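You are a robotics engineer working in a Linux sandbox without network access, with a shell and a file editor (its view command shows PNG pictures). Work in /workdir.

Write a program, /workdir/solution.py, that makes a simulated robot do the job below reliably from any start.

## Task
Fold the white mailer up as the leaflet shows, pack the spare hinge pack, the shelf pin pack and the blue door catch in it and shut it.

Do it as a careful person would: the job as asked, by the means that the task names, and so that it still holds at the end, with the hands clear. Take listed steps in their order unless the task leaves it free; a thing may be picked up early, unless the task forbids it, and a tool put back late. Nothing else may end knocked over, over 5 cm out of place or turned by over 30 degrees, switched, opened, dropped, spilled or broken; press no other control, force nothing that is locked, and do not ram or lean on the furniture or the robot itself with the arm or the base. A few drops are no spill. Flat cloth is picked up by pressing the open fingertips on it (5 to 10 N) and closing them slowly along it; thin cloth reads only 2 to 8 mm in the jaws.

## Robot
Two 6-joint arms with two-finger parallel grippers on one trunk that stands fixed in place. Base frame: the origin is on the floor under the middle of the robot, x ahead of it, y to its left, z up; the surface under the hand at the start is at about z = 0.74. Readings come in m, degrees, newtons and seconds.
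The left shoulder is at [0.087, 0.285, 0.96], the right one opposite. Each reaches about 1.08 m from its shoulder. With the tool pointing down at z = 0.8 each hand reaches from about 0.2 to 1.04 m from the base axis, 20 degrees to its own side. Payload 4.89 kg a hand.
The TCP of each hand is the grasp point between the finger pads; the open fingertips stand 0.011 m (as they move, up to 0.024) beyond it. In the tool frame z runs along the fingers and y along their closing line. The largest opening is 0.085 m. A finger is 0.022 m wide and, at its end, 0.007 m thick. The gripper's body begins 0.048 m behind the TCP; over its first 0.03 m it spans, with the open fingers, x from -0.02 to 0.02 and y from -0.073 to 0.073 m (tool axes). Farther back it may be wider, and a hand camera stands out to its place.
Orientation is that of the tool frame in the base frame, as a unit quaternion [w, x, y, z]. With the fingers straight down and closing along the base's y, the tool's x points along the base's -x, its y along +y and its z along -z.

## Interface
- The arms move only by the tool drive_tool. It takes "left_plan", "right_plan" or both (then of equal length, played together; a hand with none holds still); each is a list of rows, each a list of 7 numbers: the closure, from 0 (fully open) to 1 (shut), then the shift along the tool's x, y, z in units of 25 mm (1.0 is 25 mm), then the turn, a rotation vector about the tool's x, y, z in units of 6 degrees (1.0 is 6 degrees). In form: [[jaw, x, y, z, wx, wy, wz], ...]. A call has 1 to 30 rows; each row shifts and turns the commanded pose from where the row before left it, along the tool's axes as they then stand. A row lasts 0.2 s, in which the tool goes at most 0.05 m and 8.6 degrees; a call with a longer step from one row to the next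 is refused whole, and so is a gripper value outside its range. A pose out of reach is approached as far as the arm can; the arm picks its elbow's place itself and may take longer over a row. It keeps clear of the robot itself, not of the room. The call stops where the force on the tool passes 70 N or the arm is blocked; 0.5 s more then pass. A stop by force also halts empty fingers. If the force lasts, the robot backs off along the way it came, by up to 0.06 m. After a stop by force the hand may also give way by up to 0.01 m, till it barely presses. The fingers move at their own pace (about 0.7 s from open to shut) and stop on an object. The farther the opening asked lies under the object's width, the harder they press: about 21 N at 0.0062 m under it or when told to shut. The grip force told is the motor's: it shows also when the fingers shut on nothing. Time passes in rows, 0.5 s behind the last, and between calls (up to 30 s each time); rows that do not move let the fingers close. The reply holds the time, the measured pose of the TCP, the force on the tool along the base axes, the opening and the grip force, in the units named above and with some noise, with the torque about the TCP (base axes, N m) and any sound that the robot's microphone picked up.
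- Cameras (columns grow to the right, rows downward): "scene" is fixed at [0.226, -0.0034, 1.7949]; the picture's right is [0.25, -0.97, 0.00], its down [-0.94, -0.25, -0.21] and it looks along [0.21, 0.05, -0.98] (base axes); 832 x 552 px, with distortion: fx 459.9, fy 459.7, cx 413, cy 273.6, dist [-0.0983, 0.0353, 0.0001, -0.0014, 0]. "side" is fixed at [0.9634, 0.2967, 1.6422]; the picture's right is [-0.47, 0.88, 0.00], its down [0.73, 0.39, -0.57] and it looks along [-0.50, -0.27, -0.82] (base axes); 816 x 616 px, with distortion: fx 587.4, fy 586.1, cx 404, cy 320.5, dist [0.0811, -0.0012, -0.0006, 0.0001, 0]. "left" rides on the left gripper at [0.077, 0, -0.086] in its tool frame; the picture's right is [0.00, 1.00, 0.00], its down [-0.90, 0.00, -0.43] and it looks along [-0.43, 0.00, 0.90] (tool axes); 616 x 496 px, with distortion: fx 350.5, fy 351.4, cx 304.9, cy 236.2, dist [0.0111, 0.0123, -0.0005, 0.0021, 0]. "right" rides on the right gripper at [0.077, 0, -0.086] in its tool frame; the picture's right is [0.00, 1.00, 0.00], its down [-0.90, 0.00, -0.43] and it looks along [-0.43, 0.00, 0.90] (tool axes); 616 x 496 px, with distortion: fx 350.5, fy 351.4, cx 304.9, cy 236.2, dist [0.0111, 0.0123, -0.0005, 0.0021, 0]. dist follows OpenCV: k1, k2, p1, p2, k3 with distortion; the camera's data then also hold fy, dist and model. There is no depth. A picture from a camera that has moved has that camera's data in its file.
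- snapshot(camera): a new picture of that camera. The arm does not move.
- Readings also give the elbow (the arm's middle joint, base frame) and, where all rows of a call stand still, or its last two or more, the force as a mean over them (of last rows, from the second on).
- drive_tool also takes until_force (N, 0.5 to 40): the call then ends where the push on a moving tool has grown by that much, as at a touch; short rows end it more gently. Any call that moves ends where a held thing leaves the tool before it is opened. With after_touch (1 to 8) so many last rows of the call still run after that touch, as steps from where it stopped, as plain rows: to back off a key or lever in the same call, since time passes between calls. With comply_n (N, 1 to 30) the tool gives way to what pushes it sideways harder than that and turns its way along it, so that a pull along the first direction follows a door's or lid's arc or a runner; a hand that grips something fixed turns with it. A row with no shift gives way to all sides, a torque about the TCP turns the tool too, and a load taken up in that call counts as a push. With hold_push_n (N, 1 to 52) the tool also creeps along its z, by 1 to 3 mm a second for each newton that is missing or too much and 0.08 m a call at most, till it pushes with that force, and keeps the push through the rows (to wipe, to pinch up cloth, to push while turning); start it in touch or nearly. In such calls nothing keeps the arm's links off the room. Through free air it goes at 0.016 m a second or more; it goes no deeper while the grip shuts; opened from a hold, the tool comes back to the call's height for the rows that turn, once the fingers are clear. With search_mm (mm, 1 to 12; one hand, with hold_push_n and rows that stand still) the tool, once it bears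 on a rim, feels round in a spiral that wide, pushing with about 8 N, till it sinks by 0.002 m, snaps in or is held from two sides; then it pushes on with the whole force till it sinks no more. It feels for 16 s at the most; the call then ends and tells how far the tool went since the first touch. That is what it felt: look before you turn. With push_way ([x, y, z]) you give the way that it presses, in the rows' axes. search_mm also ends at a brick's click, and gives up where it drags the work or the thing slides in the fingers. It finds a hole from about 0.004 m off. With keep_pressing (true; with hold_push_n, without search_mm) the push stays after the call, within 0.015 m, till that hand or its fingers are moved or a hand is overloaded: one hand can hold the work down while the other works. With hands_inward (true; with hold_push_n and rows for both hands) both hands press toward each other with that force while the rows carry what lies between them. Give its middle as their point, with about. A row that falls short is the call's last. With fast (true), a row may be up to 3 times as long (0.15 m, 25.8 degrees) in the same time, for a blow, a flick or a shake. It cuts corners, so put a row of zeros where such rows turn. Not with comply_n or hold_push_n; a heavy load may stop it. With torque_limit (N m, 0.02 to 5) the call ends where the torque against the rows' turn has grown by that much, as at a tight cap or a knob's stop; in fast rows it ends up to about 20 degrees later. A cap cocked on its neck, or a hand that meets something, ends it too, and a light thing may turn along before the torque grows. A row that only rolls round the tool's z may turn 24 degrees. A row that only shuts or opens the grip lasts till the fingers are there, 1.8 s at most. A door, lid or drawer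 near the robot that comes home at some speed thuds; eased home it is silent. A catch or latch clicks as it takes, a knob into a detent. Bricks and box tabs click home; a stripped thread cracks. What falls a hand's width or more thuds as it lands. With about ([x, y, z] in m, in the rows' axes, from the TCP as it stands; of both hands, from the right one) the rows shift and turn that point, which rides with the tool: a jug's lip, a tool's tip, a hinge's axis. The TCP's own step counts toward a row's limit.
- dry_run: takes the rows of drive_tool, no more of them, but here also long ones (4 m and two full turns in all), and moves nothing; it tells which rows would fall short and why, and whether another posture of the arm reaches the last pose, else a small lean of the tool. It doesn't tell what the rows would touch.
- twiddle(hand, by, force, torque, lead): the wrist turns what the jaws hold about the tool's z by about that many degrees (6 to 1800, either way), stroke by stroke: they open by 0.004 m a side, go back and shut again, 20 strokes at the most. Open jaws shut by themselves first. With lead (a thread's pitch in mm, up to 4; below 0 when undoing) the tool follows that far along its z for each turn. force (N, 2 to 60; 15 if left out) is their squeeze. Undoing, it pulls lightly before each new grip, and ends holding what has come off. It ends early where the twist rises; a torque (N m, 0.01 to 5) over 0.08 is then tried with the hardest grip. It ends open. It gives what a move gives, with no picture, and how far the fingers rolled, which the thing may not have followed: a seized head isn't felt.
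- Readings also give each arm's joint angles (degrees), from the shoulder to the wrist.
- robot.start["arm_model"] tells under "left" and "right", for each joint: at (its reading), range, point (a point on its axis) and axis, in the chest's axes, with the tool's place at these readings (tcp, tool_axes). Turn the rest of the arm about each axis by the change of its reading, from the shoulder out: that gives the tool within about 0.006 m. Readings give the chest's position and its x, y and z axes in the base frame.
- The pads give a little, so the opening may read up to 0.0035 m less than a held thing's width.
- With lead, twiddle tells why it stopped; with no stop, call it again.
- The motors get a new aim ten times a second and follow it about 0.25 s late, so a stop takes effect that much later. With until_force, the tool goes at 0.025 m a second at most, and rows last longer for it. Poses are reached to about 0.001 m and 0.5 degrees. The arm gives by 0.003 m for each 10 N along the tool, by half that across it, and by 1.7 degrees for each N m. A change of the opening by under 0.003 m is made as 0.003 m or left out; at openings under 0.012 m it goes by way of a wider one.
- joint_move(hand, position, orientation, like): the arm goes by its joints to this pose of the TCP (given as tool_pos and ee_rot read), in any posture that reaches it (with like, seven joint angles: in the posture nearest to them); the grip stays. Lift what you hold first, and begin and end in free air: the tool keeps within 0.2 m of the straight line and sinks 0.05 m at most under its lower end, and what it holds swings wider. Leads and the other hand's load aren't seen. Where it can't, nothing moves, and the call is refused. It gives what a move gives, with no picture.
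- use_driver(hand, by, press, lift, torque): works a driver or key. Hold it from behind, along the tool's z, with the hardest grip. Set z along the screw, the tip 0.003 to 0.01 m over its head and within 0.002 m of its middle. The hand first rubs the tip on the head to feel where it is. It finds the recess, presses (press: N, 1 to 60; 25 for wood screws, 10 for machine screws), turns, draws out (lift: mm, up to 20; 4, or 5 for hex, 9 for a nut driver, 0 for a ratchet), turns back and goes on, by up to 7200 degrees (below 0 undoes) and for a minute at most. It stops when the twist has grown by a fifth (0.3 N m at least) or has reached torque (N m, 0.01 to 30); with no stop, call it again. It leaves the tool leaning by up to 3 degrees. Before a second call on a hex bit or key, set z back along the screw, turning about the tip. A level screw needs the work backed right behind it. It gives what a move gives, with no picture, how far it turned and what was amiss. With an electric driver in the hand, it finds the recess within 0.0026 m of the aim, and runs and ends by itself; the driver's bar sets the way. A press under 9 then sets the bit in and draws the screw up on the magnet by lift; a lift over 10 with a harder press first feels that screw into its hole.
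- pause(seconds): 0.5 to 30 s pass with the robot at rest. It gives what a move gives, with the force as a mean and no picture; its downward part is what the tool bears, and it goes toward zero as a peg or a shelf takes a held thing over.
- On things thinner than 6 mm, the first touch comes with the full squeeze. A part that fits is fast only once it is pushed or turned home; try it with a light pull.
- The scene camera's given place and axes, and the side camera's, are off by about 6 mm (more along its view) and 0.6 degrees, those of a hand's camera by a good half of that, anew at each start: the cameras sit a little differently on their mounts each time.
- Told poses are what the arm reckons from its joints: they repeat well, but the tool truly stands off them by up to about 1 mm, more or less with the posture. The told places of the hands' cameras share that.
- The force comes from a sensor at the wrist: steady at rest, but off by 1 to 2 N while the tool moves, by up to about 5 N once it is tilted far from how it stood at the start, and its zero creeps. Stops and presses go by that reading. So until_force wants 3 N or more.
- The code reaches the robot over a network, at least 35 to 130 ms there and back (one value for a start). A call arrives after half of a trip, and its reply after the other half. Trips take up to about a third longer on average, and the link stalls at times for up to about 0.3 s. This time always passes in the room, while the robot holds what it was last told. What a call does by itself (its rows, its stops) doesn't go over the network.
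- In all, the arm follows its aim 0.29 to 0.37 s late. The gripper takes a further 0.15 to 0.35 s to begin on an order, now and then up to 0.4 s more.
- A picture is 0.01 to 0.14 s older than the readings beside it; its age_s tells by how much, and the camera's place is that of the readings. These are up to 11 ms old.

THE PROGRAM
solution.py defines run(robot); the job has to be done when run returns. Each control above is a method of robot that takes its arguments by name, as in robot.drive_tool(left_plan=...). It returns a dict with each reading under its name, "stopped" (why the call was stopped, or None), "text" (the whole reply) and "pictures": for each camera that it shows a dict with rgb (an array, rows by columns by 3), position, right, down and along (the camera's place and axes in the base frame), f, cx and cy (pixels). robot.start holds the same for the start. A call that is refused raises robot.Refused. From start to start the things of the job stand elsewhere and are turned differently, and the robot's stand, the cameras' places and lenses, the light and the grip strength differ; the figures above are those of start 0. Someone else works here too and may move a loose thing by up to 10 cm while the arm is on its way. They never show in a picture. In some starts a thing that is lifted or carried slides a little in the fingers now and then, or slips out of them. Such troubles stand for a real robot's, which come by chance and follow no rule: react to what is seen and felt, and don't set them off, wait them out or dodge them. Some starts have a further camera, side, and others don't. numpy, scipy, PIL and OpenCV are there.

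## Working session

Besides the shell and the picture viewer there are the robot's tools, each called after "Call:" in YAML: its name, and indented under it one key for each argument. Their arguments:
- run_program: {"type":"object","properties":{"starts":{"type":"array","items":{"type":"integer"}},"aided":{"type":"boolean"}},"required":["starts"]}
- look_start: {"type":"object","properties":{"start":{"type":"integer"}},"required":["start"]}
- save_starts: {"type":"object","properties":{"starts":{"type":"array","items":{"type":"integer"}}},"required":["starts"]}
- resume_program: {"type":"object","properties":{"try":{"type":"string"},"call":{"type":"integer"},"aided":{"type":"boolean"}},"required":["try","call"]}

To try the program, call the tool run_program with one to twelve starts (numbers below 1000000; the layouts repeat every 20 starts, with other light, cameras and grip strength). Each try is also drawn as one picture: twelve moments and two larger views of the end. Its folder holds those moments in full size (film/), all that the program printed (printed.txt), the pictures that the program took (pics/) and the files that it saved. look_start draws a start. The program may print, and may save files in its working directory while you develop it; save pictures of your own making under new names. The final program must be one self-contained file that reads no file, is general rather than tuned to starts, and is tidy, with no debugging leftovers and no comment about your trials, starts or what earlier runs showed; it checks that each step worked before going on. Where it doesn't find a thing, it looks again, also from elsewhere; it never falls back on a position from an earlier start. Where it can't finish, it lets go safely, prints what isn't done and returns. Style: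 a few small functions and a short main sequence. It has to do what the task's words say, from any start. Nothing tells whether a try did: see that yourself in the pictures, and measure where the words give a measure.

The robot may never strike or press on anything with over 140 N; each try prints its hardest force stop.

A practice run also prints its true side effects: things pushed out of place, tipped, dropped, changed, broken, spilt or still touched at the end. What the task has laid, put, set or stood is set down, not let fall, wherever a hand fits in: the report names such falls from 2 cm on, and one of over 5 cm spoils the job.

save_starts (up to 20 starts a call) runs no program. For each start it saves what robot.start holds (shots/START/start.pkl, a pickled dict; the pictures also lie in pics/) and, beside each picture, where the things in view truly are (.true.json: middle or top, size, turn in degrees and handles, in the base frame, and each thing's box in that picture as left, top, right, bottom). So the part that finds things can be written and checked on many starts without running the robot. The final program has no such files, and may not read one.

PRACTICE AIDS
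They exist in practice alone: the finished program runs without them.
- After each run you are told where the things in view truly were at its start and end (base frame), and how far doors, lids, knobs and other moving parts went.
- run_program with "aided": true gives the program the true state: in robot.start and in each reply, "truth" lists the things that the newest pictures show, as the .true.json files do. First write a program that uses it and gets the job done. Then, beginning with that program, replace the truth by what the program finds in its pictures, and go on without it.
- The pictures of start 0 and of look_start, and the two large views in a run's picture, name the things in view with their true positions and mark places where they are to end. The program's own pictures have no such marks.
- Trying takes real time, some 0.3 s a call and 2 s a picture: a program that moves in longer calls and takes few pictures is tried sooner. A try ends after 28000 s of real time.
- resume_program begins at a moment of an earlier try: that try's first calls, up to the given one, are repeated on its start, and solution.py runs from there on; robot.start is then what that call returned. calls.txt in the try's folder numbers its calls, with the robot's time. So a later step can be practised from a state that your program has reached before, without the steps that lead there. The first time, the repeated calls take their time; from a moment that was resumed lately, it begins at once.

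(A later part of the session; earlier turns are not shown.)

```bash
cd /workdir && echo 2; grep -h "pry\|PRINT\|click\|==\|STOP.*limit\|short" runs/034_start2/log.txt | grep -v "pry<[a-z_]* [lr]$" | sed 's/<[a-z_]*//' | cut -c1-140; echo 16;  grep -h "pry\|PRINT\|click\|==\|STOP.*limit\|short" runs/034_start16/log.txt | grep -v "pry<[a-z_]* [lr]$" | sed 's/<[a-z_]*//' | cut -c1-140
```

```text
2
== find_blank @8 frame 584 -132 -61.6 err -1.1 -0.7 0.06 
== survey @29 frame 490 27 -88.3 err -57.2 -1.2 -13.66 
== survey @38 frame 495 3 -78.9 err -0.6 -1.2 0.05 
== survey @47 frame 492 12 -80.0 err -0.8 -1.4 0.04 
[53] 91s pry lF3,19,-0
[54] 94s pry l tuck=3
== survey @63 frame 492 12 -80.0 err -0.6 -1.5 0.08 tuck:65/3
== survey @72 frame 491 15 -80.5 err -0.8 -1.2 0.06 
== survey @81 frame 490 16 -80.6 err -0.7 -1.4 0.07 
== survey @90 frame 490 16 -80.7 err -0.8 -1.5 0.06 
[96] 165s pry lF2,21,1
[97] 168s pry lF-0,5,2 tuck=65
== survey @106 frame 490 16 -80.7 err -0.6 -1.4 0.04 
== survey @115 frame 490 17 -80.8 err -0.7 -1.4 0.12 
== survey @124 frame 490 17 -80.8 err -0.7 -1.4 0.11 
== survey @133 frame 490 17 -80.9 err -0.5 -1.4 0.12 
== survey @152 frame 489 17 -80.8 err -0.7 -2.1 0.13 
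== survey @162 frame 615 22 -87.3 err -0.6 -1.2 0.00 
[168] 298s pry lF-2,-22,9 M(0,6,-1,t0)
[169] 300s pry lF-3,-11,11 F=64
== survey @179 frame 621 21 -88.2 err -0.3 -0.8 0.27 
== survey @189 frame 576 21 -89.4 err -0.3 -0.9 0.01 
== survey @207 frame 576 21 -89.4 err -0.4 -1.3 0.09 F:90/82
== survey @225 frame 576 21 -89.5 err -0.2 -1.5 0.09 
[233] 434s pry rF21,1,2
[234] 436s pry rF7,-0,8 Rwt=9 Riw=56
[248] 473s roll_side_wall rF-3,-2,42 w10 Rwt=85 Riw=95  ['heard: click, click']
== survey @255 frame 575 22 -89.9 err -0.8 -3.2 -0.42 
[261] 496s pry lF-20,0,2 M(4,0,-1,t0)
[262] 498s pry lF-6,-3,10 Lwt=7 Liw=59
[275] 535s roll_side_wall lF2,-4,36 w10 Lwt=82 Liw=98  ['heard: click, click']
== survey @282 frame 577 20 -89.5 err -0.6 -1.5 0.05 
== survey @296 frame 584 20 -89.0 err -0.3 4.6 0.53 
== survey @310 frame 578 20 -89.4 err -0.2 -1.4 0.34 
PRINT the fingers landed on something beside the spare hinge pack
== survey @323 frame 578 20 -89.4 err -0.2 -1.4 0.32 
PRINT the fingers landed on something beside the spare hinge pack
== survey @336 frame 578 20 -89.4 err -0.2 -1.3 0.34 
PRINT the fingers landed on something beside the spare hinge pack
== survey @349 frame 578 20 -89.4 err -0.1 -1.4 0.32 
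== survey @372 frame 578 20 -89.3 err -0.3 -1.6 0.16 
== survey @392 frame 578 20 -89.4 err -0.2 -1.5 0.14 
== survey @409 frame 576 19 -89.0 err 0.9 -1.0 0.03 lid:90/53 tuck:90/52
16
== find_blank @8 frame 368 85 -66.1 err -0.3 -0.8 0.21 
[15] dry reaches right hand would fall short: row 1, 2, 3, 4 (row 1: the arm would meet the robot's body; short by 0.029 m and 
[16] dry reaches right hand would fall short: row 2, 4 (row 2: the arm would meet the robot's body; short by 0.014 m and 0.0 de
[17] dry reaches right hand would fall short: row 1, 2, 3, 4 (row 1: the arm would meet the robot's body; short by 0.049 m and 
== survey @32 frame 376 30 -88.0 err 13.1 -8.4 -20.08 
== survey @41 frame 376 28 -88.1 err -0.4 -6.2 -19.14 
== survey @50 frame 377 21 -88.5 err 0.3 -5.7 -19.34 
[56] 94s pry lF3,22,0
== survey @66 frame 382 23 -68.9 err -0.1 -1.0 0.24 tuck:65/3
== survey @75 frame 377 19 -88.0 err -0.4 -6.0 -18.94 
== survey @84 frame 377 19 -88.3 err -0.7 -6.0 -19.30 
== survey @94 frame 377 18 -88.0 err -1.1 -6.0 -19.02 
[100] 172s pry lF1,15,1
[101] 173s pry lF-1,21,1
[102] 176s pry lF-1,6,3 tuck=63
== survey @111 frame 382 19 -69.0 err -0.2 -0.9 0.23 
== survey @120 frame 375 17 -87.9 err -2.0 -7.5 -18.73 
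== survey @130 frame 375 18 -87.9 err -2.4 -7.5 -18.72 
== survey @140 frame 375 18 -87.9 err -2.5 -7.8 -18.64 
== survey @159 frame 382 17 -69.0 err -0.0 -1.3 0.30 
== survey @168 frame 509 3 -86.1 err -86.0 16.8 4.86 tuck:50/65
== survey @178 frame 509 -6 -92.9 err 0.1 -0.8 0.28 
== survey @188 frame 509 11 -92.2 err 0.2 -0.6 0.28 
[194] 344s pry lF-2,-22,10 M(0,6,-1,t0)
[195] 346s pry lF-1,-11,13 F=64
== survey @205 frame 514 11 -92.9 err 0.3 -0.5 0.42 
== survey @215 frame 511 14 -92.5 err 0.1 -0.8 0.34 
== survey @233 frame 511 14 -92.4 err -0.2 -0.8 0.24 F:91/82
== survey @251 frame 511 15 -92.4 err -0.1 -1.0 0.29 
[259] 478s pry rF20,-1,3 M(-3,0,-0,t0)
[260] 480s pry rF6,-2,7 Rwt=10 Riw=56
[275] 518s roll_side_wall rF0,-4,61 w10 Rwt=89 Riw=91  ['heard: click, click']
== survey @282 frame 510 15 -92.6 err 0.4 -2.0 0.05 
[288] 542s pry lF-24,-1,3
[289] 544s pry l Low=5 Lwt=14 Liw=46
[301] 579s roll_side_wall lF6,1,17 w10 Lwt=80 Liw=100  ['heard: click, click']
== survey @308 frame 512 15 -92.4 err 0.3 -1.1 0.20 Lwt:90/80 Liw:90/99
== survey @322 frame 515 15 -91.9 err 0.2 1.6 0.96 
== survey @336 frame 513 15 -92.4 err 0.5 -0.9 0.25 
[337] dry reaches left hand would fall short: row 2, 3 (row 2: the arm would meet the robot's body; short by 0.015 m and 0.0 deg
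[338] dry reaches left hand would fall short: row 3 (row 3: the arm would meet the robot's body; short by 0.054 m and 0.0 degree
[345] dry reaches left hand would fall short: row 3, 4 (row 3: the arm would meet the robot's body; short by 0.018 m and 15.0 de
[346] dry reaches left hand would fall short: row 3, 4 (row 3: the arm would meet the robot's body; short by 0.015 m and 12.0 de
[347] dry reaches left hand would fall short: row 3, 4 (row 3: the arm would meet the robot's body; short by 0.012 m and 10.0 de
[348] dry reaches left hand would fall short: row 3, 4 (row 3: the arm would meet the robot's body; short by 0.021 m and 17.0 de
[349] dry reaches left hand would fall short: row 3, 4 (row 3: the arm would meet the robot's body; short by 0.009 m and 7.0 deg
[350] dry reaches left hand would fall short: row 3, 4 (row 3: the arm would meet the robot's body; short by 0.014 m and 11.0 de
[351] dry reaches left hand would fall short: row 3, 4 (row 3: the arm would meet the robot's body; short by 0.019 m and 15.0 de
[352] dry reaches left hand would fall short: row 3, 4 (row 3: the arm would meet the robot's body; short by 0.01 m and 8.0 degr
[353] dry reaches left hand would fall short: row 3, 4 (row 3: the arm would meet the robot's body; short by 0.006 m and 5.0 deg
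[354] dry reaches left hand would fall short: row 3, 4 (row 3: the arm would meet the robot's body; short by 0.004 m and 3.0 deg
[355] dry reaches left hand would fall short: row 3, 4 (row 3: the arm would meet the robot's body; short by 0.018 m and 14.0 de
[356] dry reaches left hand would fall short: row 3, 4 (row 3: the arm would meet the robot's body; short by 0.003 m and 3.0 deg
[357] dry reaches left hand would fall short: row 3, 4 (row 3: the arm would meet the robot's body; short by 0.008 m and 7.0 deg
[358] dry reaches left hand would fall short: row 3, 4 (row 3: the arm would meet the robot's body; short by 0.012 m and 10.0 de
[359] dry reaches left hand would fall short: row 4 (row 4: the arm would meet the robot's body; short by 0.024 m and 0.0 degree
[360] dry reaches left hand would fall short: row 3, 4 (row 3: the arm would meet the robot's body; short by 0.012 m and 9.0 deg
[361] dry reaches left hand would fall short: row 4 (row 4: the arm would meet the robot's body; short by 0.019 m and 0.0 degree
[362] dry reaches left hand would fall short: row 3, 4 (row 3: the arm would meet the robot's body; short by 0.004 m and 3.0 deg
[363] dry reaches left hand would fall short: row 4 (row 4: the arm would meet the robot's body; short by 0.028 m and 1.0 degree
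[364] dry reaches left hand would fall short: row 3, 4 (row 3: the arm would meet the robot's body; short by 0.019 m and 15.0 de
[365] dry reaches left hand would fall short: row 3, 4 (row 3: the arm would meet the robot's body; short by 0.023 m and 19.0 de
[366] dry reaches left hand would fall short: row 3, 4 (row 3: the arm would meet the robot's body; short by 0.015 m and 12.0 de
[367] dry reaches left hand would fall short: row 4 (row 4: the arm would meet the robot's body; short by 0.014 m and 0.0 degree
[368] dry reaches left hand would fall short: row 3, 4 (row 3: the arm would meet the robot's body; short by 0.006 m and 5.0 deg
PRINT the spare hinge pack has to be taken anew
== survey @377 frame 513 15 -92.4 err 0.5 -0.8 0.25 
== survey @393 frame 513 14 -92.4 err 0.7 -0.8 0.26 
== survey @409 frame 513 14 -92.4 err 0.6 -0.9 0.22 
== survey @425 frame 513 14 -92.4 err 0.7 -0.8 0.27 
== survey @442 frame 512 14 -92.3 err 0.9 -1.0 0.28 lid:90/52 tuck:90/56
```

```bash
cd /workdir && ls && wc -l src/* && cat src/a_geo.py src/b_eyes.py
```

```text
__pycache__
build
dev.py
devtail.py
exp19.py
final.py
full.py
geo.py
lg
lib.py
lib2.py
lq
lv
mock.py
mock2.py
pics
runs
shots
smoke.py
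solution.py
src
start0
steps.py
t1.py
t2.py
t3.py
t4.py
top.py
v21
v25
v31
  140 src/a_geo.py
  230 src/b_eyes.py
  158 src/c_arms.py
   73 src/d_job.py
  259 src/e_fold.py
  182 src/f_pack.py
   57 src/g_main.py
 1099 total
"""Fold the white mailer, pack the three spare parts in it and shut it.

Lengths are in mm, angles in degrees. The mailer's frame lies on the table under the middle
of its base, with X to the right, Y toward the lid and Z up.
"""
import re
from collections import namedtuple

import cv2
import numpy as np
from scipy.optimize import least_squares
from scipy.spatial.transform import Rotation

TABLE = 740.0
HANDS = ('left', 'right')
UP = np.array([0.0, 0.0, 1.0])


class Hitch(Exception):
    """A step went wrong; it may be tried again after a new look."""


class Unfinished(Exception):
    """The job cannot be carried on."""


# ---------------------------------------------------------------- geometry

def rot(axis, degrees):
    return Rotation.from_rotvec(np.radians(degrees) * np.asarray(axis, float)).as_matrix()


def way(degrees):
    return np.array([np.cos(np.radians(degrees)), np.sin(np.radians(degrees))])


def wrap(degrees, period=360):
    return (degrees + period / 2) % period - period / 2


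class Frame:
    """A place and a heading on the table."""

    def __init__(self, x, y, yaw):
        self.x, self.y, self.yaw = x, y, yaw
        self.origin, self.axes = np.array([x, y, TABLE]), rot(UP, yaw)

    def to_base(self, points):
        return np.asarray(points, float) @ self.axes.T + self.origin

    def to_local(self, points):
        return (np.asarray(points, float) - self.origin) @ self.axes

    def distance(self, other, radius=150):
        """About how far points within the radius move from this frame to the other."""
        return np.linalg.norm(self.origin - other.origin) + radius * abs(np.radians(wrap(self.yaw - other.yaw)))


# ---------------------------------------------------------------- the mailer and the parts

Panel = namedtuple('Panel', 'parent pivot axis outline')
Part = namedtuple('Part', 'size grip turn offset spot')

PARTS = {
    'spare hinge pack': Part((105, 50, 20), 50, 0, 18, (-34, 2)),
    'shelf pin pack': Part((70, 42, 18), 42, 0, 22, (38, 19)),
    'blue door catch': Part((50, 22, 17), 50, 90, 0, (34, -31)),
}
SIDE = {-1: 'left', 1: 'right'}


def cut_blank():
    """The panels of the flat blank, each hinged on its parent."""
    def rectangle(x0, x1, y0, y1):
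        return [(x0, y0), (x1, y0), (x1, y1), (x0, y1)]

    ear = np.array([(0, 2.5), (63, 2.5), (63, 45), (38, 59), (0, 61.7)])
    wing = np.array([(0, 3), (12, 6), (25, 14.5), (40, 31.5), (54.5, 57), (54.5, 105), (0, 123)])
    tuck = [(93, 259.1), (93, 296), (86, 310), (72, 316)]
    panels = {
        'base': (None, (0, 0), (1, 0), rectangle(-108.3, 108.3, -66.5, 66.5)),
        'front wall': ('base', (0, -66.5), (-1, 0), rectangle(-105, 105, -129.4, -66.5)),
        'back wall': ('base', (0, 66.5), (1, 0), rectangle(-105, 105, 66.5, 129.4)),
        'lid': ('back wall', (0, 129.4), (1, 0), rectangle(-98, 98, 129.4, 259.1)),
        'tuck flap': ('lid', (0, 259.1), (1, 0), tuck + [(-x, y) for x, y in tuck[::-1]]),
    }
    for s, side in SIDE.items():
        for name, parent, x, outline in (
                ('front ear', 'front wall', 105, (ear + (105, 66.5)) * (1, -1)),
                ('back ear', 'back wall', 105, ear + (105, 66.5)),
                ('lid wing', 'lid', 97, wing + (97, 129.4)),
                ('outer wall', 'base', 108.3, rectangle(108.3, 171.3, -68, 68)),
                ('wall top', side + ' outer wall', 171.3, rectangle(171.3, 178, -64, 64)),
                ('inner wall', side + ' wall top', 178, [(178, -64), (240, -61), (240, 61), (178, 64)])):
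            panels[f'{side} {name}'] = (parent, (s * x, 0), (0, -s), np.multiply(outline, (s, 1)))
    return {name: Panel(parent, np.array([*pivot, 0.0]), (*axis, 0),
                        cv2.convexHull(np.float32(outline))[:, 0].astype(float))
            for name, (parent, pivot, axis, outline) in panels.items()}


PANELS = cut_blank()


def rim(outline, spacing=6):
    """Points along a counter-clockwise outline, and the directions in which it runs there."""
    points, directions = [], []
    for a, b in zip(outline, np.roll(outline, -1, 0)):
        length = np.linalg.norm(b - a)
        count = int(length / spacing)
        points += [a + (b - a) * (k + 1) / (count + 1) for k in range(count)]
        directions += [(b - a) / length] * count
    return np.array(points), np.array(directions)


RIMS = {name: rim(panel.outline) for name, panel in PANELS.items()}


def fold(angles):
    """Turn and shift of each panel's middle plane at these hinge angles."""
    placed = {None: (np.eye(3), 1.5 * UP)}
    for name, panel in PANELS.items():
        turn, shift = placed[panel.parent]
        hinge = rot(panel.axis, angles.get(name, 0))
        placed[name] = (turn @ hinge, shift + turn @ (panel.pivot - hinge @ panel.pivot))
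    del placed[None]
    return placed


def ray_hits(placed, eye, points):
    """Where rays from the eye first meet the card: 1 at the points themselves, inf for a miss."""
    nearest = np.full(len(points), np.inf)
    for name, (turn, shift) in placed.items():
        start, rays = (eye - shift) @ turn, (points - eye) @ turn
        along = (1.5 * np.sign(start[2]) - start[2]) / (rays[:, 2] + 1e-9)
        spots = start[:2] + along[:, None] * rays[:, :2]
        outline = PANELS[name].outline
        inward = (np.roll(outline, -1, 0) - outline) @ [[0, 1], [-1, 0]]
        inside = (spots @ inward.T >= (outline * inward).sum(1)).all(1) & (along > 0)
        nearest = np.where(inside, np.minimum(nearest, along), nearest)
    return nearest


# ---------------------------------------------------------------- vision

def sample(image, pixels):
    """The image's values at these pixels; NaN outside it."""
    flat = np.float32(pixels).reshape(-1, 2)
    rows = np.resize(flat, (len(flat) // 1024 + 1, 1024, 2))
    values = cv2.remap(image, rows, None, cv2.INTER_LINEAR, borderValue=(np.nan,) * 4)
    return values.reshape(-1, *image.shape[2:])[:len(flat)].reshape(*pixels.shape[:-1], *image.shape[2:])


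class View:
    """One undistorted picture. What the open fingers or the frame's border hide is NaN."""

    def __init__(self, camera, picture, mount):
        self.camera, self.mount = camera, mount
        self.eye = 1000 * np.array(picture['position'])
        self.axes = np.array([picture['right'], picture['down'], picture['along']])
        self.focal = np.array([picture['f'], picture.get('fy', picture['f'])])
        self.centre = np.array([picture['cx'], picture['cy']])
        rgb = np.float32(picture['rgb'])
        lens = np.vstack([np.c_[np.diag(self.focal), self.centre], UP])
        pixels = cv2.initUndistortRectifyMap(lens, np.array(picture.get('dist', np.zeros(5))), None, lens,
                                             rgb.shape[1::-1], cv2.CV_32FC2)[0]
        self.rgb = sample(rgb, pixels)
        if camera in HANDS:
            v, u = (np.indices(rgb.shape[:2]).T - self.centre[::-1]).T / self.focal[0]
            self.rgb[(v > 0.6) | ((abs(u) > 0.28) & (v > 0.1 + 0.6 * np.maximum(0, abs(u) - 0.5)))] = np.nan
        white = self.rgb[..., 2] - 0.45 * self.rgb[..., 0]
        self.white = white / (0.5 * np.nanpercentile(self.rgb.min(2), 97))

    def project(self, points, mount=None):
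        """Pixels of points in the base frame; the mount is the camera's shift and turn off its told place."""
        mount = self.mount if mount is None else mount
        seen = (points - self.eye) @ (rot(mount[3:], 1) @ self.axes).T + mount[:3]
        return seen[..., :2] / np.maximum(seen[..., 2:], 1) * self.focal + self.centre


Edges = namedtuple('Edges', 'points outward free')


def edges_seen(view, frame, angles, names=PANELS):
    """Visible points on the panels' rims, their outward directions and whether no card lies behind."""
    placed, eye = fold(angles), frame.to_local(view.eye)
    points, outward = [], []
    for name in names:
        turn, shift = placed[name]
        facing = np.sign((eye - shift) @ turn[:, 2])
        spots = RIMS[name][0] @ turn[:, :2].T + shift + 1.5 * facing * turn[:, 2]
        across = facing * np.cross(RIMS[name][1] @ turn[:, :2].T, eye - spots)
        points.append(spots)
        outward.append(across / np.linalg.norm(across, axis=1, keepdims=True))
    points, outward = np.vstack(points), np.vstack(outward)
    inner, outer = ray_hits(placed, eye, points - 0.7 * outward), ray_hits(placed, eye, points + 4.5 * outward)
    visible = (inner > 0.985) & (inner < 1.05) & (outer > 1.02)
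    return Edges(points[visible], outward[visible], np.isinf(outer[visible]))


def match_edges(view, frame, angles, reach):
    """Model points on the mailer's silhouette, with the pixels and normals of the edges found near them."""
    edges = edges_seen(view, frame, angles)
    points = edges.points[edges.free]
    pixels = view.project(frame.to_base(points))
    normals = view.project(frame.to_base(points + edges.outward[edges.free])) - pixels
    normals /= np.linalg.norm(normals, axis=1, keepdims=True)
    steps = np.arange(-reach - 2.5, reach + 2.6, 0.5)
    profile = sample(cv2.GaussianBlur(view.white, (0, 0), 0.8), pixels[:, None] + steps[:, None] * normals[:, None])
    drop = np.nan_to_num(profile[:, :-6] - profile[:, 6:], nan=-1)
    rows, best = np.arange(len(drop)), drop[:, 2:-2].argmax(1) + 2
    before, peak, after = (drop[rows, best + k] for k in (-2, 0, 2))
    found = (peak > 0.15) & (peak >= np.maximum(before, after)) & (np.minimum(before, after) > -1)
    offset = steps[best + 3] + 0.5 * (before - after) / np.minimum(before + after - 2 * peak, -1e-6)
    in_view = np.isfinite(sample(view.white, pixels)).sum()
    return points[found], (pixels + offset[:, None] * normals)[found], normals[found], in_view


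def search_mailer(views, frame, angles, span, turn_span, step):
    """The best of a grid of frames: white just inside the silhouette and not just outside."""
    shifts = np.stack(np.meshgrid(*[np.arange(-span, span + 1, step)] * 2, 0), -1).reshape(-1, 1, 3)
    yaws = frame.yaw + np.arange(-turn_span, turn_span + 0.1, step / 2.5)
    score = np.zeros((len(yaws), len(shifts)))
    for view in views:
        edges = edges_seen(view, frame, angles)
        points, outward = edges.points[edges.free][::3], edges.outward[edges.free][::3]
        white = np.clip(cv2.GaussianBlur(view.white, (0, 0), 1.5), 0.1, 0.7)
        for k, yaw in enumerate(yaws):
            inner, outer = (sample(white, view.project(Frame(frame.x, frame.y, yaw).to_base(points + d * outward) + shifts))
                            for d in (-0.8 * step, 0.8 * step))
            score[k] += np.nansum(inner - outer, 1)
    k, n = np.unravel_index(score.argmax(), score.shape)
    return Frame(frame.x + shifts[n, 0, 0], frame.y + shifts[n, 0, 1], yaws[k])


def fit_mailer(views, frame, angles, calibrate=False):
    """Refine the frame on the silhouette; gives it and the share of the silhouette that agrees.

    With calibrate, the cameras' mounts are refined along with it.
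    """
    cameras = sorted({view.camera for view in views}) if calibrate else []
    spread = [np.repeat((2.5, 0.25) if camera in HANDS else (6, 0.6), 3) for camera in cameras]
    spread = np.concatenate([(50, 50, 20), np.full(3 * len(views), 0.6 if calibrate else 1.0), *spread])
    first = np.r_[frame.x, frame.y, frame.yaw, np.zeros(len(spread) - 3)]

    def mount_of(view, values):
        if not calibrate:
            return view.mount
        return values[3 + 3 * len(views):].reshape(-1, 6)[cameras.index(view.camera)]

    def misses(values):
        frame, sway = Frame(*values[:3]), values[3:].reshape(-1, 3)
        return np.concatenate([
            ((view.project(frame.to_base(points) + sway[k], mount_of(view, values)) - pixels) * normals).sum(1)
            for k, (view, (points, pixels, normals, _)) in enumerate(zip(views, matches))])

    values = first
    for reach in (20, 10, 5, 3):
        matches = [match_edges(view, Frame(*values[:3]), angles, reach) for view in views]
        for _ in range(3):
            weights = 1 / np.hypot(1, misses(values) / (0.2 * reach + 0.3))
            values = least_squares(lambda v: np.r_[weights * misses(v) / 1.5, (v - first) / spread], values,
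                                   x_scale=spread, max_nfev=3).x
        for view in views:
            view.mount[:] = mount_of(view, values)
    agreeing = (abs(misses(values)) < 1.5).sum() / max(60, sum(match[3] for match in matches))
    return Frame(*values[:3]), agreeing


def colour_mask(view, name):
    red, green, blue = np.nan_to_num(cv2.GaussianBlur(view.rgb, (0, 0), 0.7)).transpose(2, 0, 1) + 4
    if name == 'spare hinge pack':
        return (green > 1.15 * red) & (green > 1.08 * blue)
    if name == 'shelf pin pack':
        return (red > 1.6 * green) & (red * blue > 1.3 * green * green)
    return (blue > 1.5 * red) & (blue > 1.33 * green)


Sighting = namedtuple('Sighting', 'frame weight')


def sight_part(view, name):
    """Blobs of the part's colour, each with the frame in which a rounded block of its size covers it best."""
    size = np.array(PARTS[name].size)
    corners = (np.indices((2, 2, 2)).reshape(3, -1).T - 0.5) * (size - 6) + size[2] / 2 * UP
    directions = way(np.arange(0, 360, 7.5))
    mask = cv2.morphologyEx(np.uint8(colour_mask(view, name)), cv2.MORPH_CLOSE, np.ones((5, 5)))
    for contour in cv2.findContours(mask, cv2.RETR_EXTERNAL, cv2.CHAIN_APPROX_SIMPLE)[0]:
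        hull = cv2.convexHull(contour)
        ray = np.append((hull[:, 0].mean(0) - view.centre) / view.focal, 1) @ view.axes
        depth = (TABLE + size[2] / 2 - view.eye[2]) / min(ray[2], -0.1)
        scale = depth / view.focal[0]
        if not 0.3 < cv2.contourArea(hull) * scale ** 2 / (size[0] * size[1]) < 3.5:
            continue
        extent = (hull[:, 0] @ directions).max(0)

        def misses(values):
            model = (view.project(Frame(*values[:3]).to_base(corners)) @ directions).max(0)
            return np.append(scale * (model - extent) + values[3], 2.5 * (values[3] - 3 + 0.8 * scale))

        fits = [least_squares(misses, [*(view.eye + depth * ray)[:2], yaw, 2], max_nfev=15) for yaw in (0, 60, 120)]
        best = min(fits, key=lambda fit: fit.cost)
        misfit = np.sqrt(np.mean(best.fun ** 2))
        if misfit < 0.12 * size[1] + 0.5:
            yield Sighting(Frame(*best.x[:3]), 1 / (misfit ** 2 + (0.7 * scale) ** 2))


def find_part(views, name, bench):
    """The place on the bench on which most of the views agree, or None."""
    sightings = [s for view in views for s in sight_part(view, name) if bench.holds(s.frame.x, s.frame.y, -15)]

    def support(sighting):
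        near = [s for s in sightings if sighting.frame.distance(s.frame, 0) < 20]
        return len(near) + sighting.weight

    return max(sightings, key=support).frame if sightings else None


class Bench:
    """The work top around the flat blank: its front and right edges, and where it is bare."""
    CELL = 4

    def __init__(self, views, mailer):
        middle = mailer.to_base((0, 90, 0))
        self.xs, self.ys = (c + np.arange(-span, span, self.CELL) for c, span in zip(middle, (440, 760)))
        self.grid = np.stack(np.meshgrid(self.xs, self.ys, TABLE, indexing='ij'), -1)[:, :, 0]
        maps = [np.log(sample(cv2.GaussianBlur(view.rgb, (0, 0), 1), view.project(self.grid)) + 8) for view in views]
        blank = self.footprint([mailer], 12)
        maps = np.where(blank[..., None], np.nan, maps)
        near = (abs(self.xs - middle[0]) < 150)[:, None] & (abs(self.ys - middle[1]) < 330)
        wood = np.array([self.like(colours, near) for colours in maps])
        cluttered = cv2.morphologyEx(np.uint8(~wood.any(0) & ~blank), cv2.MORPH_OPEN, np.ones((4, 4))) > 0
        beside = abs(self.ys - middle[1]) < 400
        self.front = self.edge(maps[:, :, beside], wood[:, :, beside], self.xs, middle[0] - 110)
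        depth = (self.xs > self.front + 20) & (self.xs < self.front + 450)
        self.right = self.edge(maps[:, depth].swapaxes(1, 2), wood[:, depth].swapaxes(1, 2), self.ys, middle[1] - 300)
        blocked = cluttered[:, abs(self.ys - middle[1]) < 260].mean(1) > 0.35
        self.back = self.xs[(blocked & (self.xs > middle[0] + 120)) | (self.xs == self.xs[-1])][0]
        self.front = max(self.front, self.back - 525)
        self.bare = ~cluttered & self.holds(self.grid[..., 0], self.grid[..., 1])

    @staticmethod
    def like(colours, reference):
        """Cells of about the colour that prevails among the reference cells."""
        known = colours[reference & np.isfinite(colours[..., 0])]
        if len(known) < 300:
            return np.zeros(reference.shape, bool)
        change = colours - np.median(known, 0)
        shade = change.mean(2)
        return (abs(change - shade[..., None]).max(2) < 0.085) & (shade > -0.5) & (shade < 0.3)

    @staticmethod
    def edge(maps, wood, places, limit):
        """The place below the limit where the wood most clearly begins along a row of the maps."""
        change = np.where(wood[:, 4:, :, None], maps[:, 4:] - maps[:, :-4], np.nan)
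        shade = change.mean(3, keepdims=True)
        steps = np.clip(np.concatenate([shade, 3 * (change - shade)], 3), -0.12, 0.12)
        strength = np.convolve(np.linalg.norm(np.nansum(steps, 2), axis=2).sum(0), (1, 2, 3, 2, 1), 'same')
        return places[2:-2][np.argmax(strength * (places[2:-2] < limit))]

    def holds(self, x, y, margin=0):
        return (x > self.front + margin) & (x < self.back + 150) & (y > self.right + margin) & (y < self.ys[-1])

    def footprint(self, frames, margin, outlines=None):
        """The cells within the margin of the flat blank, or of these outlines, in any of the frames."""
        cover = np.zeros(self.grid.shape[:2], np.uint8)
        for frame in frames:
            for outline in outlines or [panel.outline for panel in PANELS.values()]:
                corners = (frame.to_base(np.c_[outline, np.zeros(len(outline))]) - self.grid[0, 0]) / self.CELL
                cv2.fillConvexPoly(cover, np.int32(corners[:, 1::-1].round()), 1)
        return cv2.distanceTransform(1 - cover, cv2.DIST_L2, 5) * self.CELL <= margin
```

```bash
cd /workdir && cat src/c_arms.py src/d_job.py
```

```text
# ---------------------------------------------------------------- arms

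Pose = namedtuple('Pose', 'place axes gap')
OPEN = 85


def tool(camera, lean=0, toward=0):
    """Axes of a hand that points down, with its camera to one bearing and its body leaning toward another."""
    x = np.append(way(camera), 0)
    return rot((*way(toward + 90), 0), lean) @ np.column_stack([x, np.cross(x, UP), -UP])


def rolled(degrees, lean):
    """Axes of a hand that closes along X, leans to the front and is then rolled toward +X."""
    return rot((0, 1, 0), degrees) @ tool(-90, lean, -90)


def finger_length(gap):
    """How far the fingertips stand beyond the TCP; they swing on links as they open."""
    return np.sqrt(57.15 ** 2 - (gap / 2 - 5) ** 2) - 32.95


def at(tip, axes, gap=0, edge=(0, 0)):
    """The pose that puts the middle between the fingertips, or a point beside it in tool x and y, here."""
    return Pose(np.asarray(tip, float) - axes @ (*edge, finger_length(gap)), axes, gap)


def turn_between(start, end):
    return Rotation.from_matrix(start.axes.T @ end.axes).as_rotvec(degrees=True)


def subdivide(start, goals, step):
    """Rows of poses for the hands through their goals, none longer than the step or than 8 degrees."""
    rows = []
    for goal in goals:
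        legs = {hand: (start[hand], end.place - start[hand].place, turn_between(start[hand], end), end.gap)
                for hand, end in goal.items()}
        size = max(max(np.linalg.norm(shift) / step, np.linalg.norm(turn) / 8) for _, shift, turn, _ in legs.values())
        for t in np.linspace(0, 1, max(1, int(size + 0.999)) + 1)[1:]:
            rows.append({hand: Pose(pose.place + t * shift, pose.axes @ rot(turn, t), pose.gap + t * (gap - pose.gap))
                         for hand, (pose, shift, turn, gap) in legs.items()})
        start = goal
    return rows


def encode(start, poses):
    return [[float(np.clip(1 - b.gap / OPEN, 0, 1)), *((b.place - a.place) @ a.axes / 25).tolist(),
             *(turn_between(a, b) / 6).tolist()] for a, b in zip([start] + poses, poses)]


class Arms:
    """Drives the hands through poses in the base frame and keeps track of what they were last told."""

    def __init__(self, robot):
        self.robot, self.reply, self.pressing = robot, robot.start, set()
        self.aim = {hand: self.pose(hand) for hand in HANDS}

    def pose(self, hand):
        w, x, y, z = self.reply[hand + '_ee_rot']
        return Pose(1000 * np.array(self.reply[hand + '_tool_pos']), Rotation.from_quat([x, y, z, w]).as_matrix(),
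                    1000 * self.reply[hand + '_gripper_width'])

    def force(self, hand):
        return np.array(self.reply[hand + '_contact_force'])

    def take_measured(self, hand):
        self.aim[hand] = self.pose(hand)._replace(gap=self.aim[hand].gap)

    def move(self, paths, step=45, carrying=False, **options):
        """Play the hands' paths together. True if a touch that was asked for ended the move."""
        goals = [{hand: path[min(k, len(path) - 1)] for hand, path in paths.items()}
                 for k in range(max(map(len, paths.values())))]
        while goals:
            rows = subdivide(self.aim, goals, step)
            plans = {hand + '_plan': encode(self.aim[hand], [row[hand] for row in rows[:30]]) for hand in paths}
            self.reply = self.robot.drive_tool(**plans, **options)
            stopped = self.reply['stopped'] or ''
            row = re.search(r'row (\d+)', stopped)
            played = int(row.group(1)) if row else min(30, len(rows))
            self.aim.update(rows[played - 1])
            for hand in paths:
                lag = np.linalg.norm(self.pose(hand).place - self.aim[hand].place)
                if stopped or lag > 4 + 0.6 * np.linalg.norm(self.force(hand)):
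                    self.take_measured(hand)
            if 'was asked' in stopped:
                return True
            if stopped and (carrying or 'left the tool' not in stopped):
                raise Hitch(stopped)
            goals = rows[played - bool(stopped):]
        return False

    def press(self, hand, force):
        """Bear down with this force until the hand is lifted."""
        self.pressing.add(hand)
        self.move({hand: [self.aim[hand]] * 2}, hold_push_n=force, keep_pressing=True,
                  push_way=(-UP @ self.aim[hand].axes).tolist())
        self.take_measured(hand)
        if self.force(hand)[2] < 0.5 * force:
            raise Hitch(f'the {hand} hand finds nothing to press on')

    def lift(self, hand):
        """End a press."""
        self.pressing.discard(hand)
        raised = self.aim[hand]._replace(place=self.aim[hand].place + 34 * UP)
        self.move({hand: [raised] * 2})
        self.take_measured(hand)

    def wait(self, seconds):
        self.reply = self.robot.pause(seconds=seconds)

    def reaches(self, hand, poses):
        text = self.robot.dry_run(**{hand + '_plan': encode(self.aim[hand], poses)})['text']
        return 'short' not in text


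class Hand:
    """One hand at work in a frame on the table. Poses are written for the right hand; the left mirrors them."""

    def __init__(self, arms, frame, side):
        self.arms, self.frame, self.side, self.name = arms, frame, side, SIDE[side]
        self.axes, self.flip = frame.axes * (side, 1, 1), np.array([1, side, 1])

    def to_base(self, poses):
        return [Pose(self.frame.origin + self.axes @ place, self.axes @ axes * self.flip, gap)
                for place, axes, gap in poses]

    def to_local(self, pose):
        return Pose((pose.place - self.frame.origin) @ self.axes, self.axes.T @ pose.axes * self.flip, pose.gap)

    def aim(self):
        return self.to_local(self.arms.aim[self.name])

    def tip(self, edge=(0, 0)):
        pose = self.to_local(self.arms.pose(self.name))
        return pose.place + pose.axes @ (*edge, finger_length(pose.gap))

    def gap(self):
        return self.arms.pose(self.name).gap

    def force(self):
        return self.arms.force(self.name) @ self.axes

    def move(self, poses, step=45, **options):
        return self.arms.move({self.name: self.to_base(poses)}, step, **options)


def way_out(pose):
    """Back along the fingers to above the walls, away from the raised lid, then out beside the mailer."""
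    above = pose.place - pose.axes[:, 2] * max(0, 140 - pose.place[2]) / max(0.5, -pose.axes[2, 2])
    if pose.place[0] < 150 and pose.place[1] < 60:
        above[1] = min(above[1], -40)
    return [pose._replace(place=above), pose._replace(place=np.r_[max(above[0], 200), above[1:]])]


def way_in(pose):
    return way_out(pose)[::-1] + [pose]


# ---------------------------------------------------------------- looking and holding

FRONT = tool(-90)
LOOK = at((190, 20, 270), tool(0, 12, 0), OPEN)
OVERVIEWS = [at((180, 80, 310), FRONT, OPEN), at((330, 0, 310), tool(-120), OPEN), at((300, 150, 310), FRONT, OPEN)]
IN_BASE = tool(-55, 18, -55)


class Job:
    """The robot, and what it has seen of the bench, the mailer and its hinges."""

    def __init__(self, robot):
        self.robot, self.arms = robot, Arms(robot)
        self.mounts = {camera: np.zeros(6) for camera in ('scene', *HANDS)}
        self.frame, self.line, self.bench, self.views = Frame(530, 0, -90), 0, None, []
        self.angles = dict.fromkeys(PANELS, 0.0)

    def hand(self, side):
        return Hand(self.arms, self.frame, side)

    def look(self, *cameras):
        return [View(camera, self.robot.snapshot(camera=camera)['pictures'][camera], self.mounts[camera])
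                for camera in cameras or self.mounts]

    def stand_back(self, pose=LOOK):
        """Take both hands out of the mailer, to where their cameras see it."""
        for name in sorted(self.arms.pressing):
            self.arms.lift(name)
        hands = [Hand(self.arms, Frame(self.frame.x, self.frame.y, -90), side) for side in SIDE]
        self.arms.move({hand.name: hand.to_base(way_out(hand.aim()) + [pose] * 3) for hand in hands})
        for name in HANDS:
            self.arms.take_measured(name)

    def find_blank(self):
        """Find the flat blank and the bench around it, and calibrate the cameras on its outline."""
        views = [View(camera, self.robot.start['pictures'][camera], mount) for camera, mount in self.mounts.items()]
        for overview in OVERVIEWS:
            self.frame = search_mailer(views[:1], Frame(530, 0, -90), {}, 330, 180, 16)
            for pose in (overview, LOOK):
                self.stand_back(pose)
                views += self.look()
            self.frame = search_mailer(views[-3:], self.frame, {}, 24, 10, 6)
            self.frame, agreeing = fit_mailer(views, self.frame, {}, calibrate=True)
            if agreeing > 0.6:
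                self.views, self.bench = views, Bench(views, self.frame)
                return
            views = views[-3:]
            for mount in self.mounts.values():
                mount[:] = 0
        raise Unfinished('the flat mailer cannot be found')

    def survey(self, hinges=()):
        """Measure where the mailer is, and the angles of these hinges."""
        self.stand_back()
        self.views = self.look()
        self.frame, agreeing = fit_mailer(self.views, self.frame, self.angles)

    def confirm(self, side):
        """Make sure, with this hand's camera, that the mailer still is where it was seen."""
        frame, agreeing = fit_mailer(self.look(SIDE[side]), self.frame, self.angles)
        if agreeing < 0.2 or frame.distance(self.frame, 100) > 6:
            raise Hitch('the mailer has moved')

    def hold(self, side, spot, axes, force, height=3):
        """Pin the mailer down at this spot with one hand's shut fingers."""
        hand = self.hand(side)
        height += 11 * abs(axes[2, 0]) + 6.5 * abs(axes[2, 1])
        hand.move(way_in(at((*spot, height + 16), axes)))
        self.confirm(-side)
        hand.move([at((*spot, height + 6), axes), at((*spot, height - 4), axes)], 11)
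        self.arms.press(hand.name, force)
```

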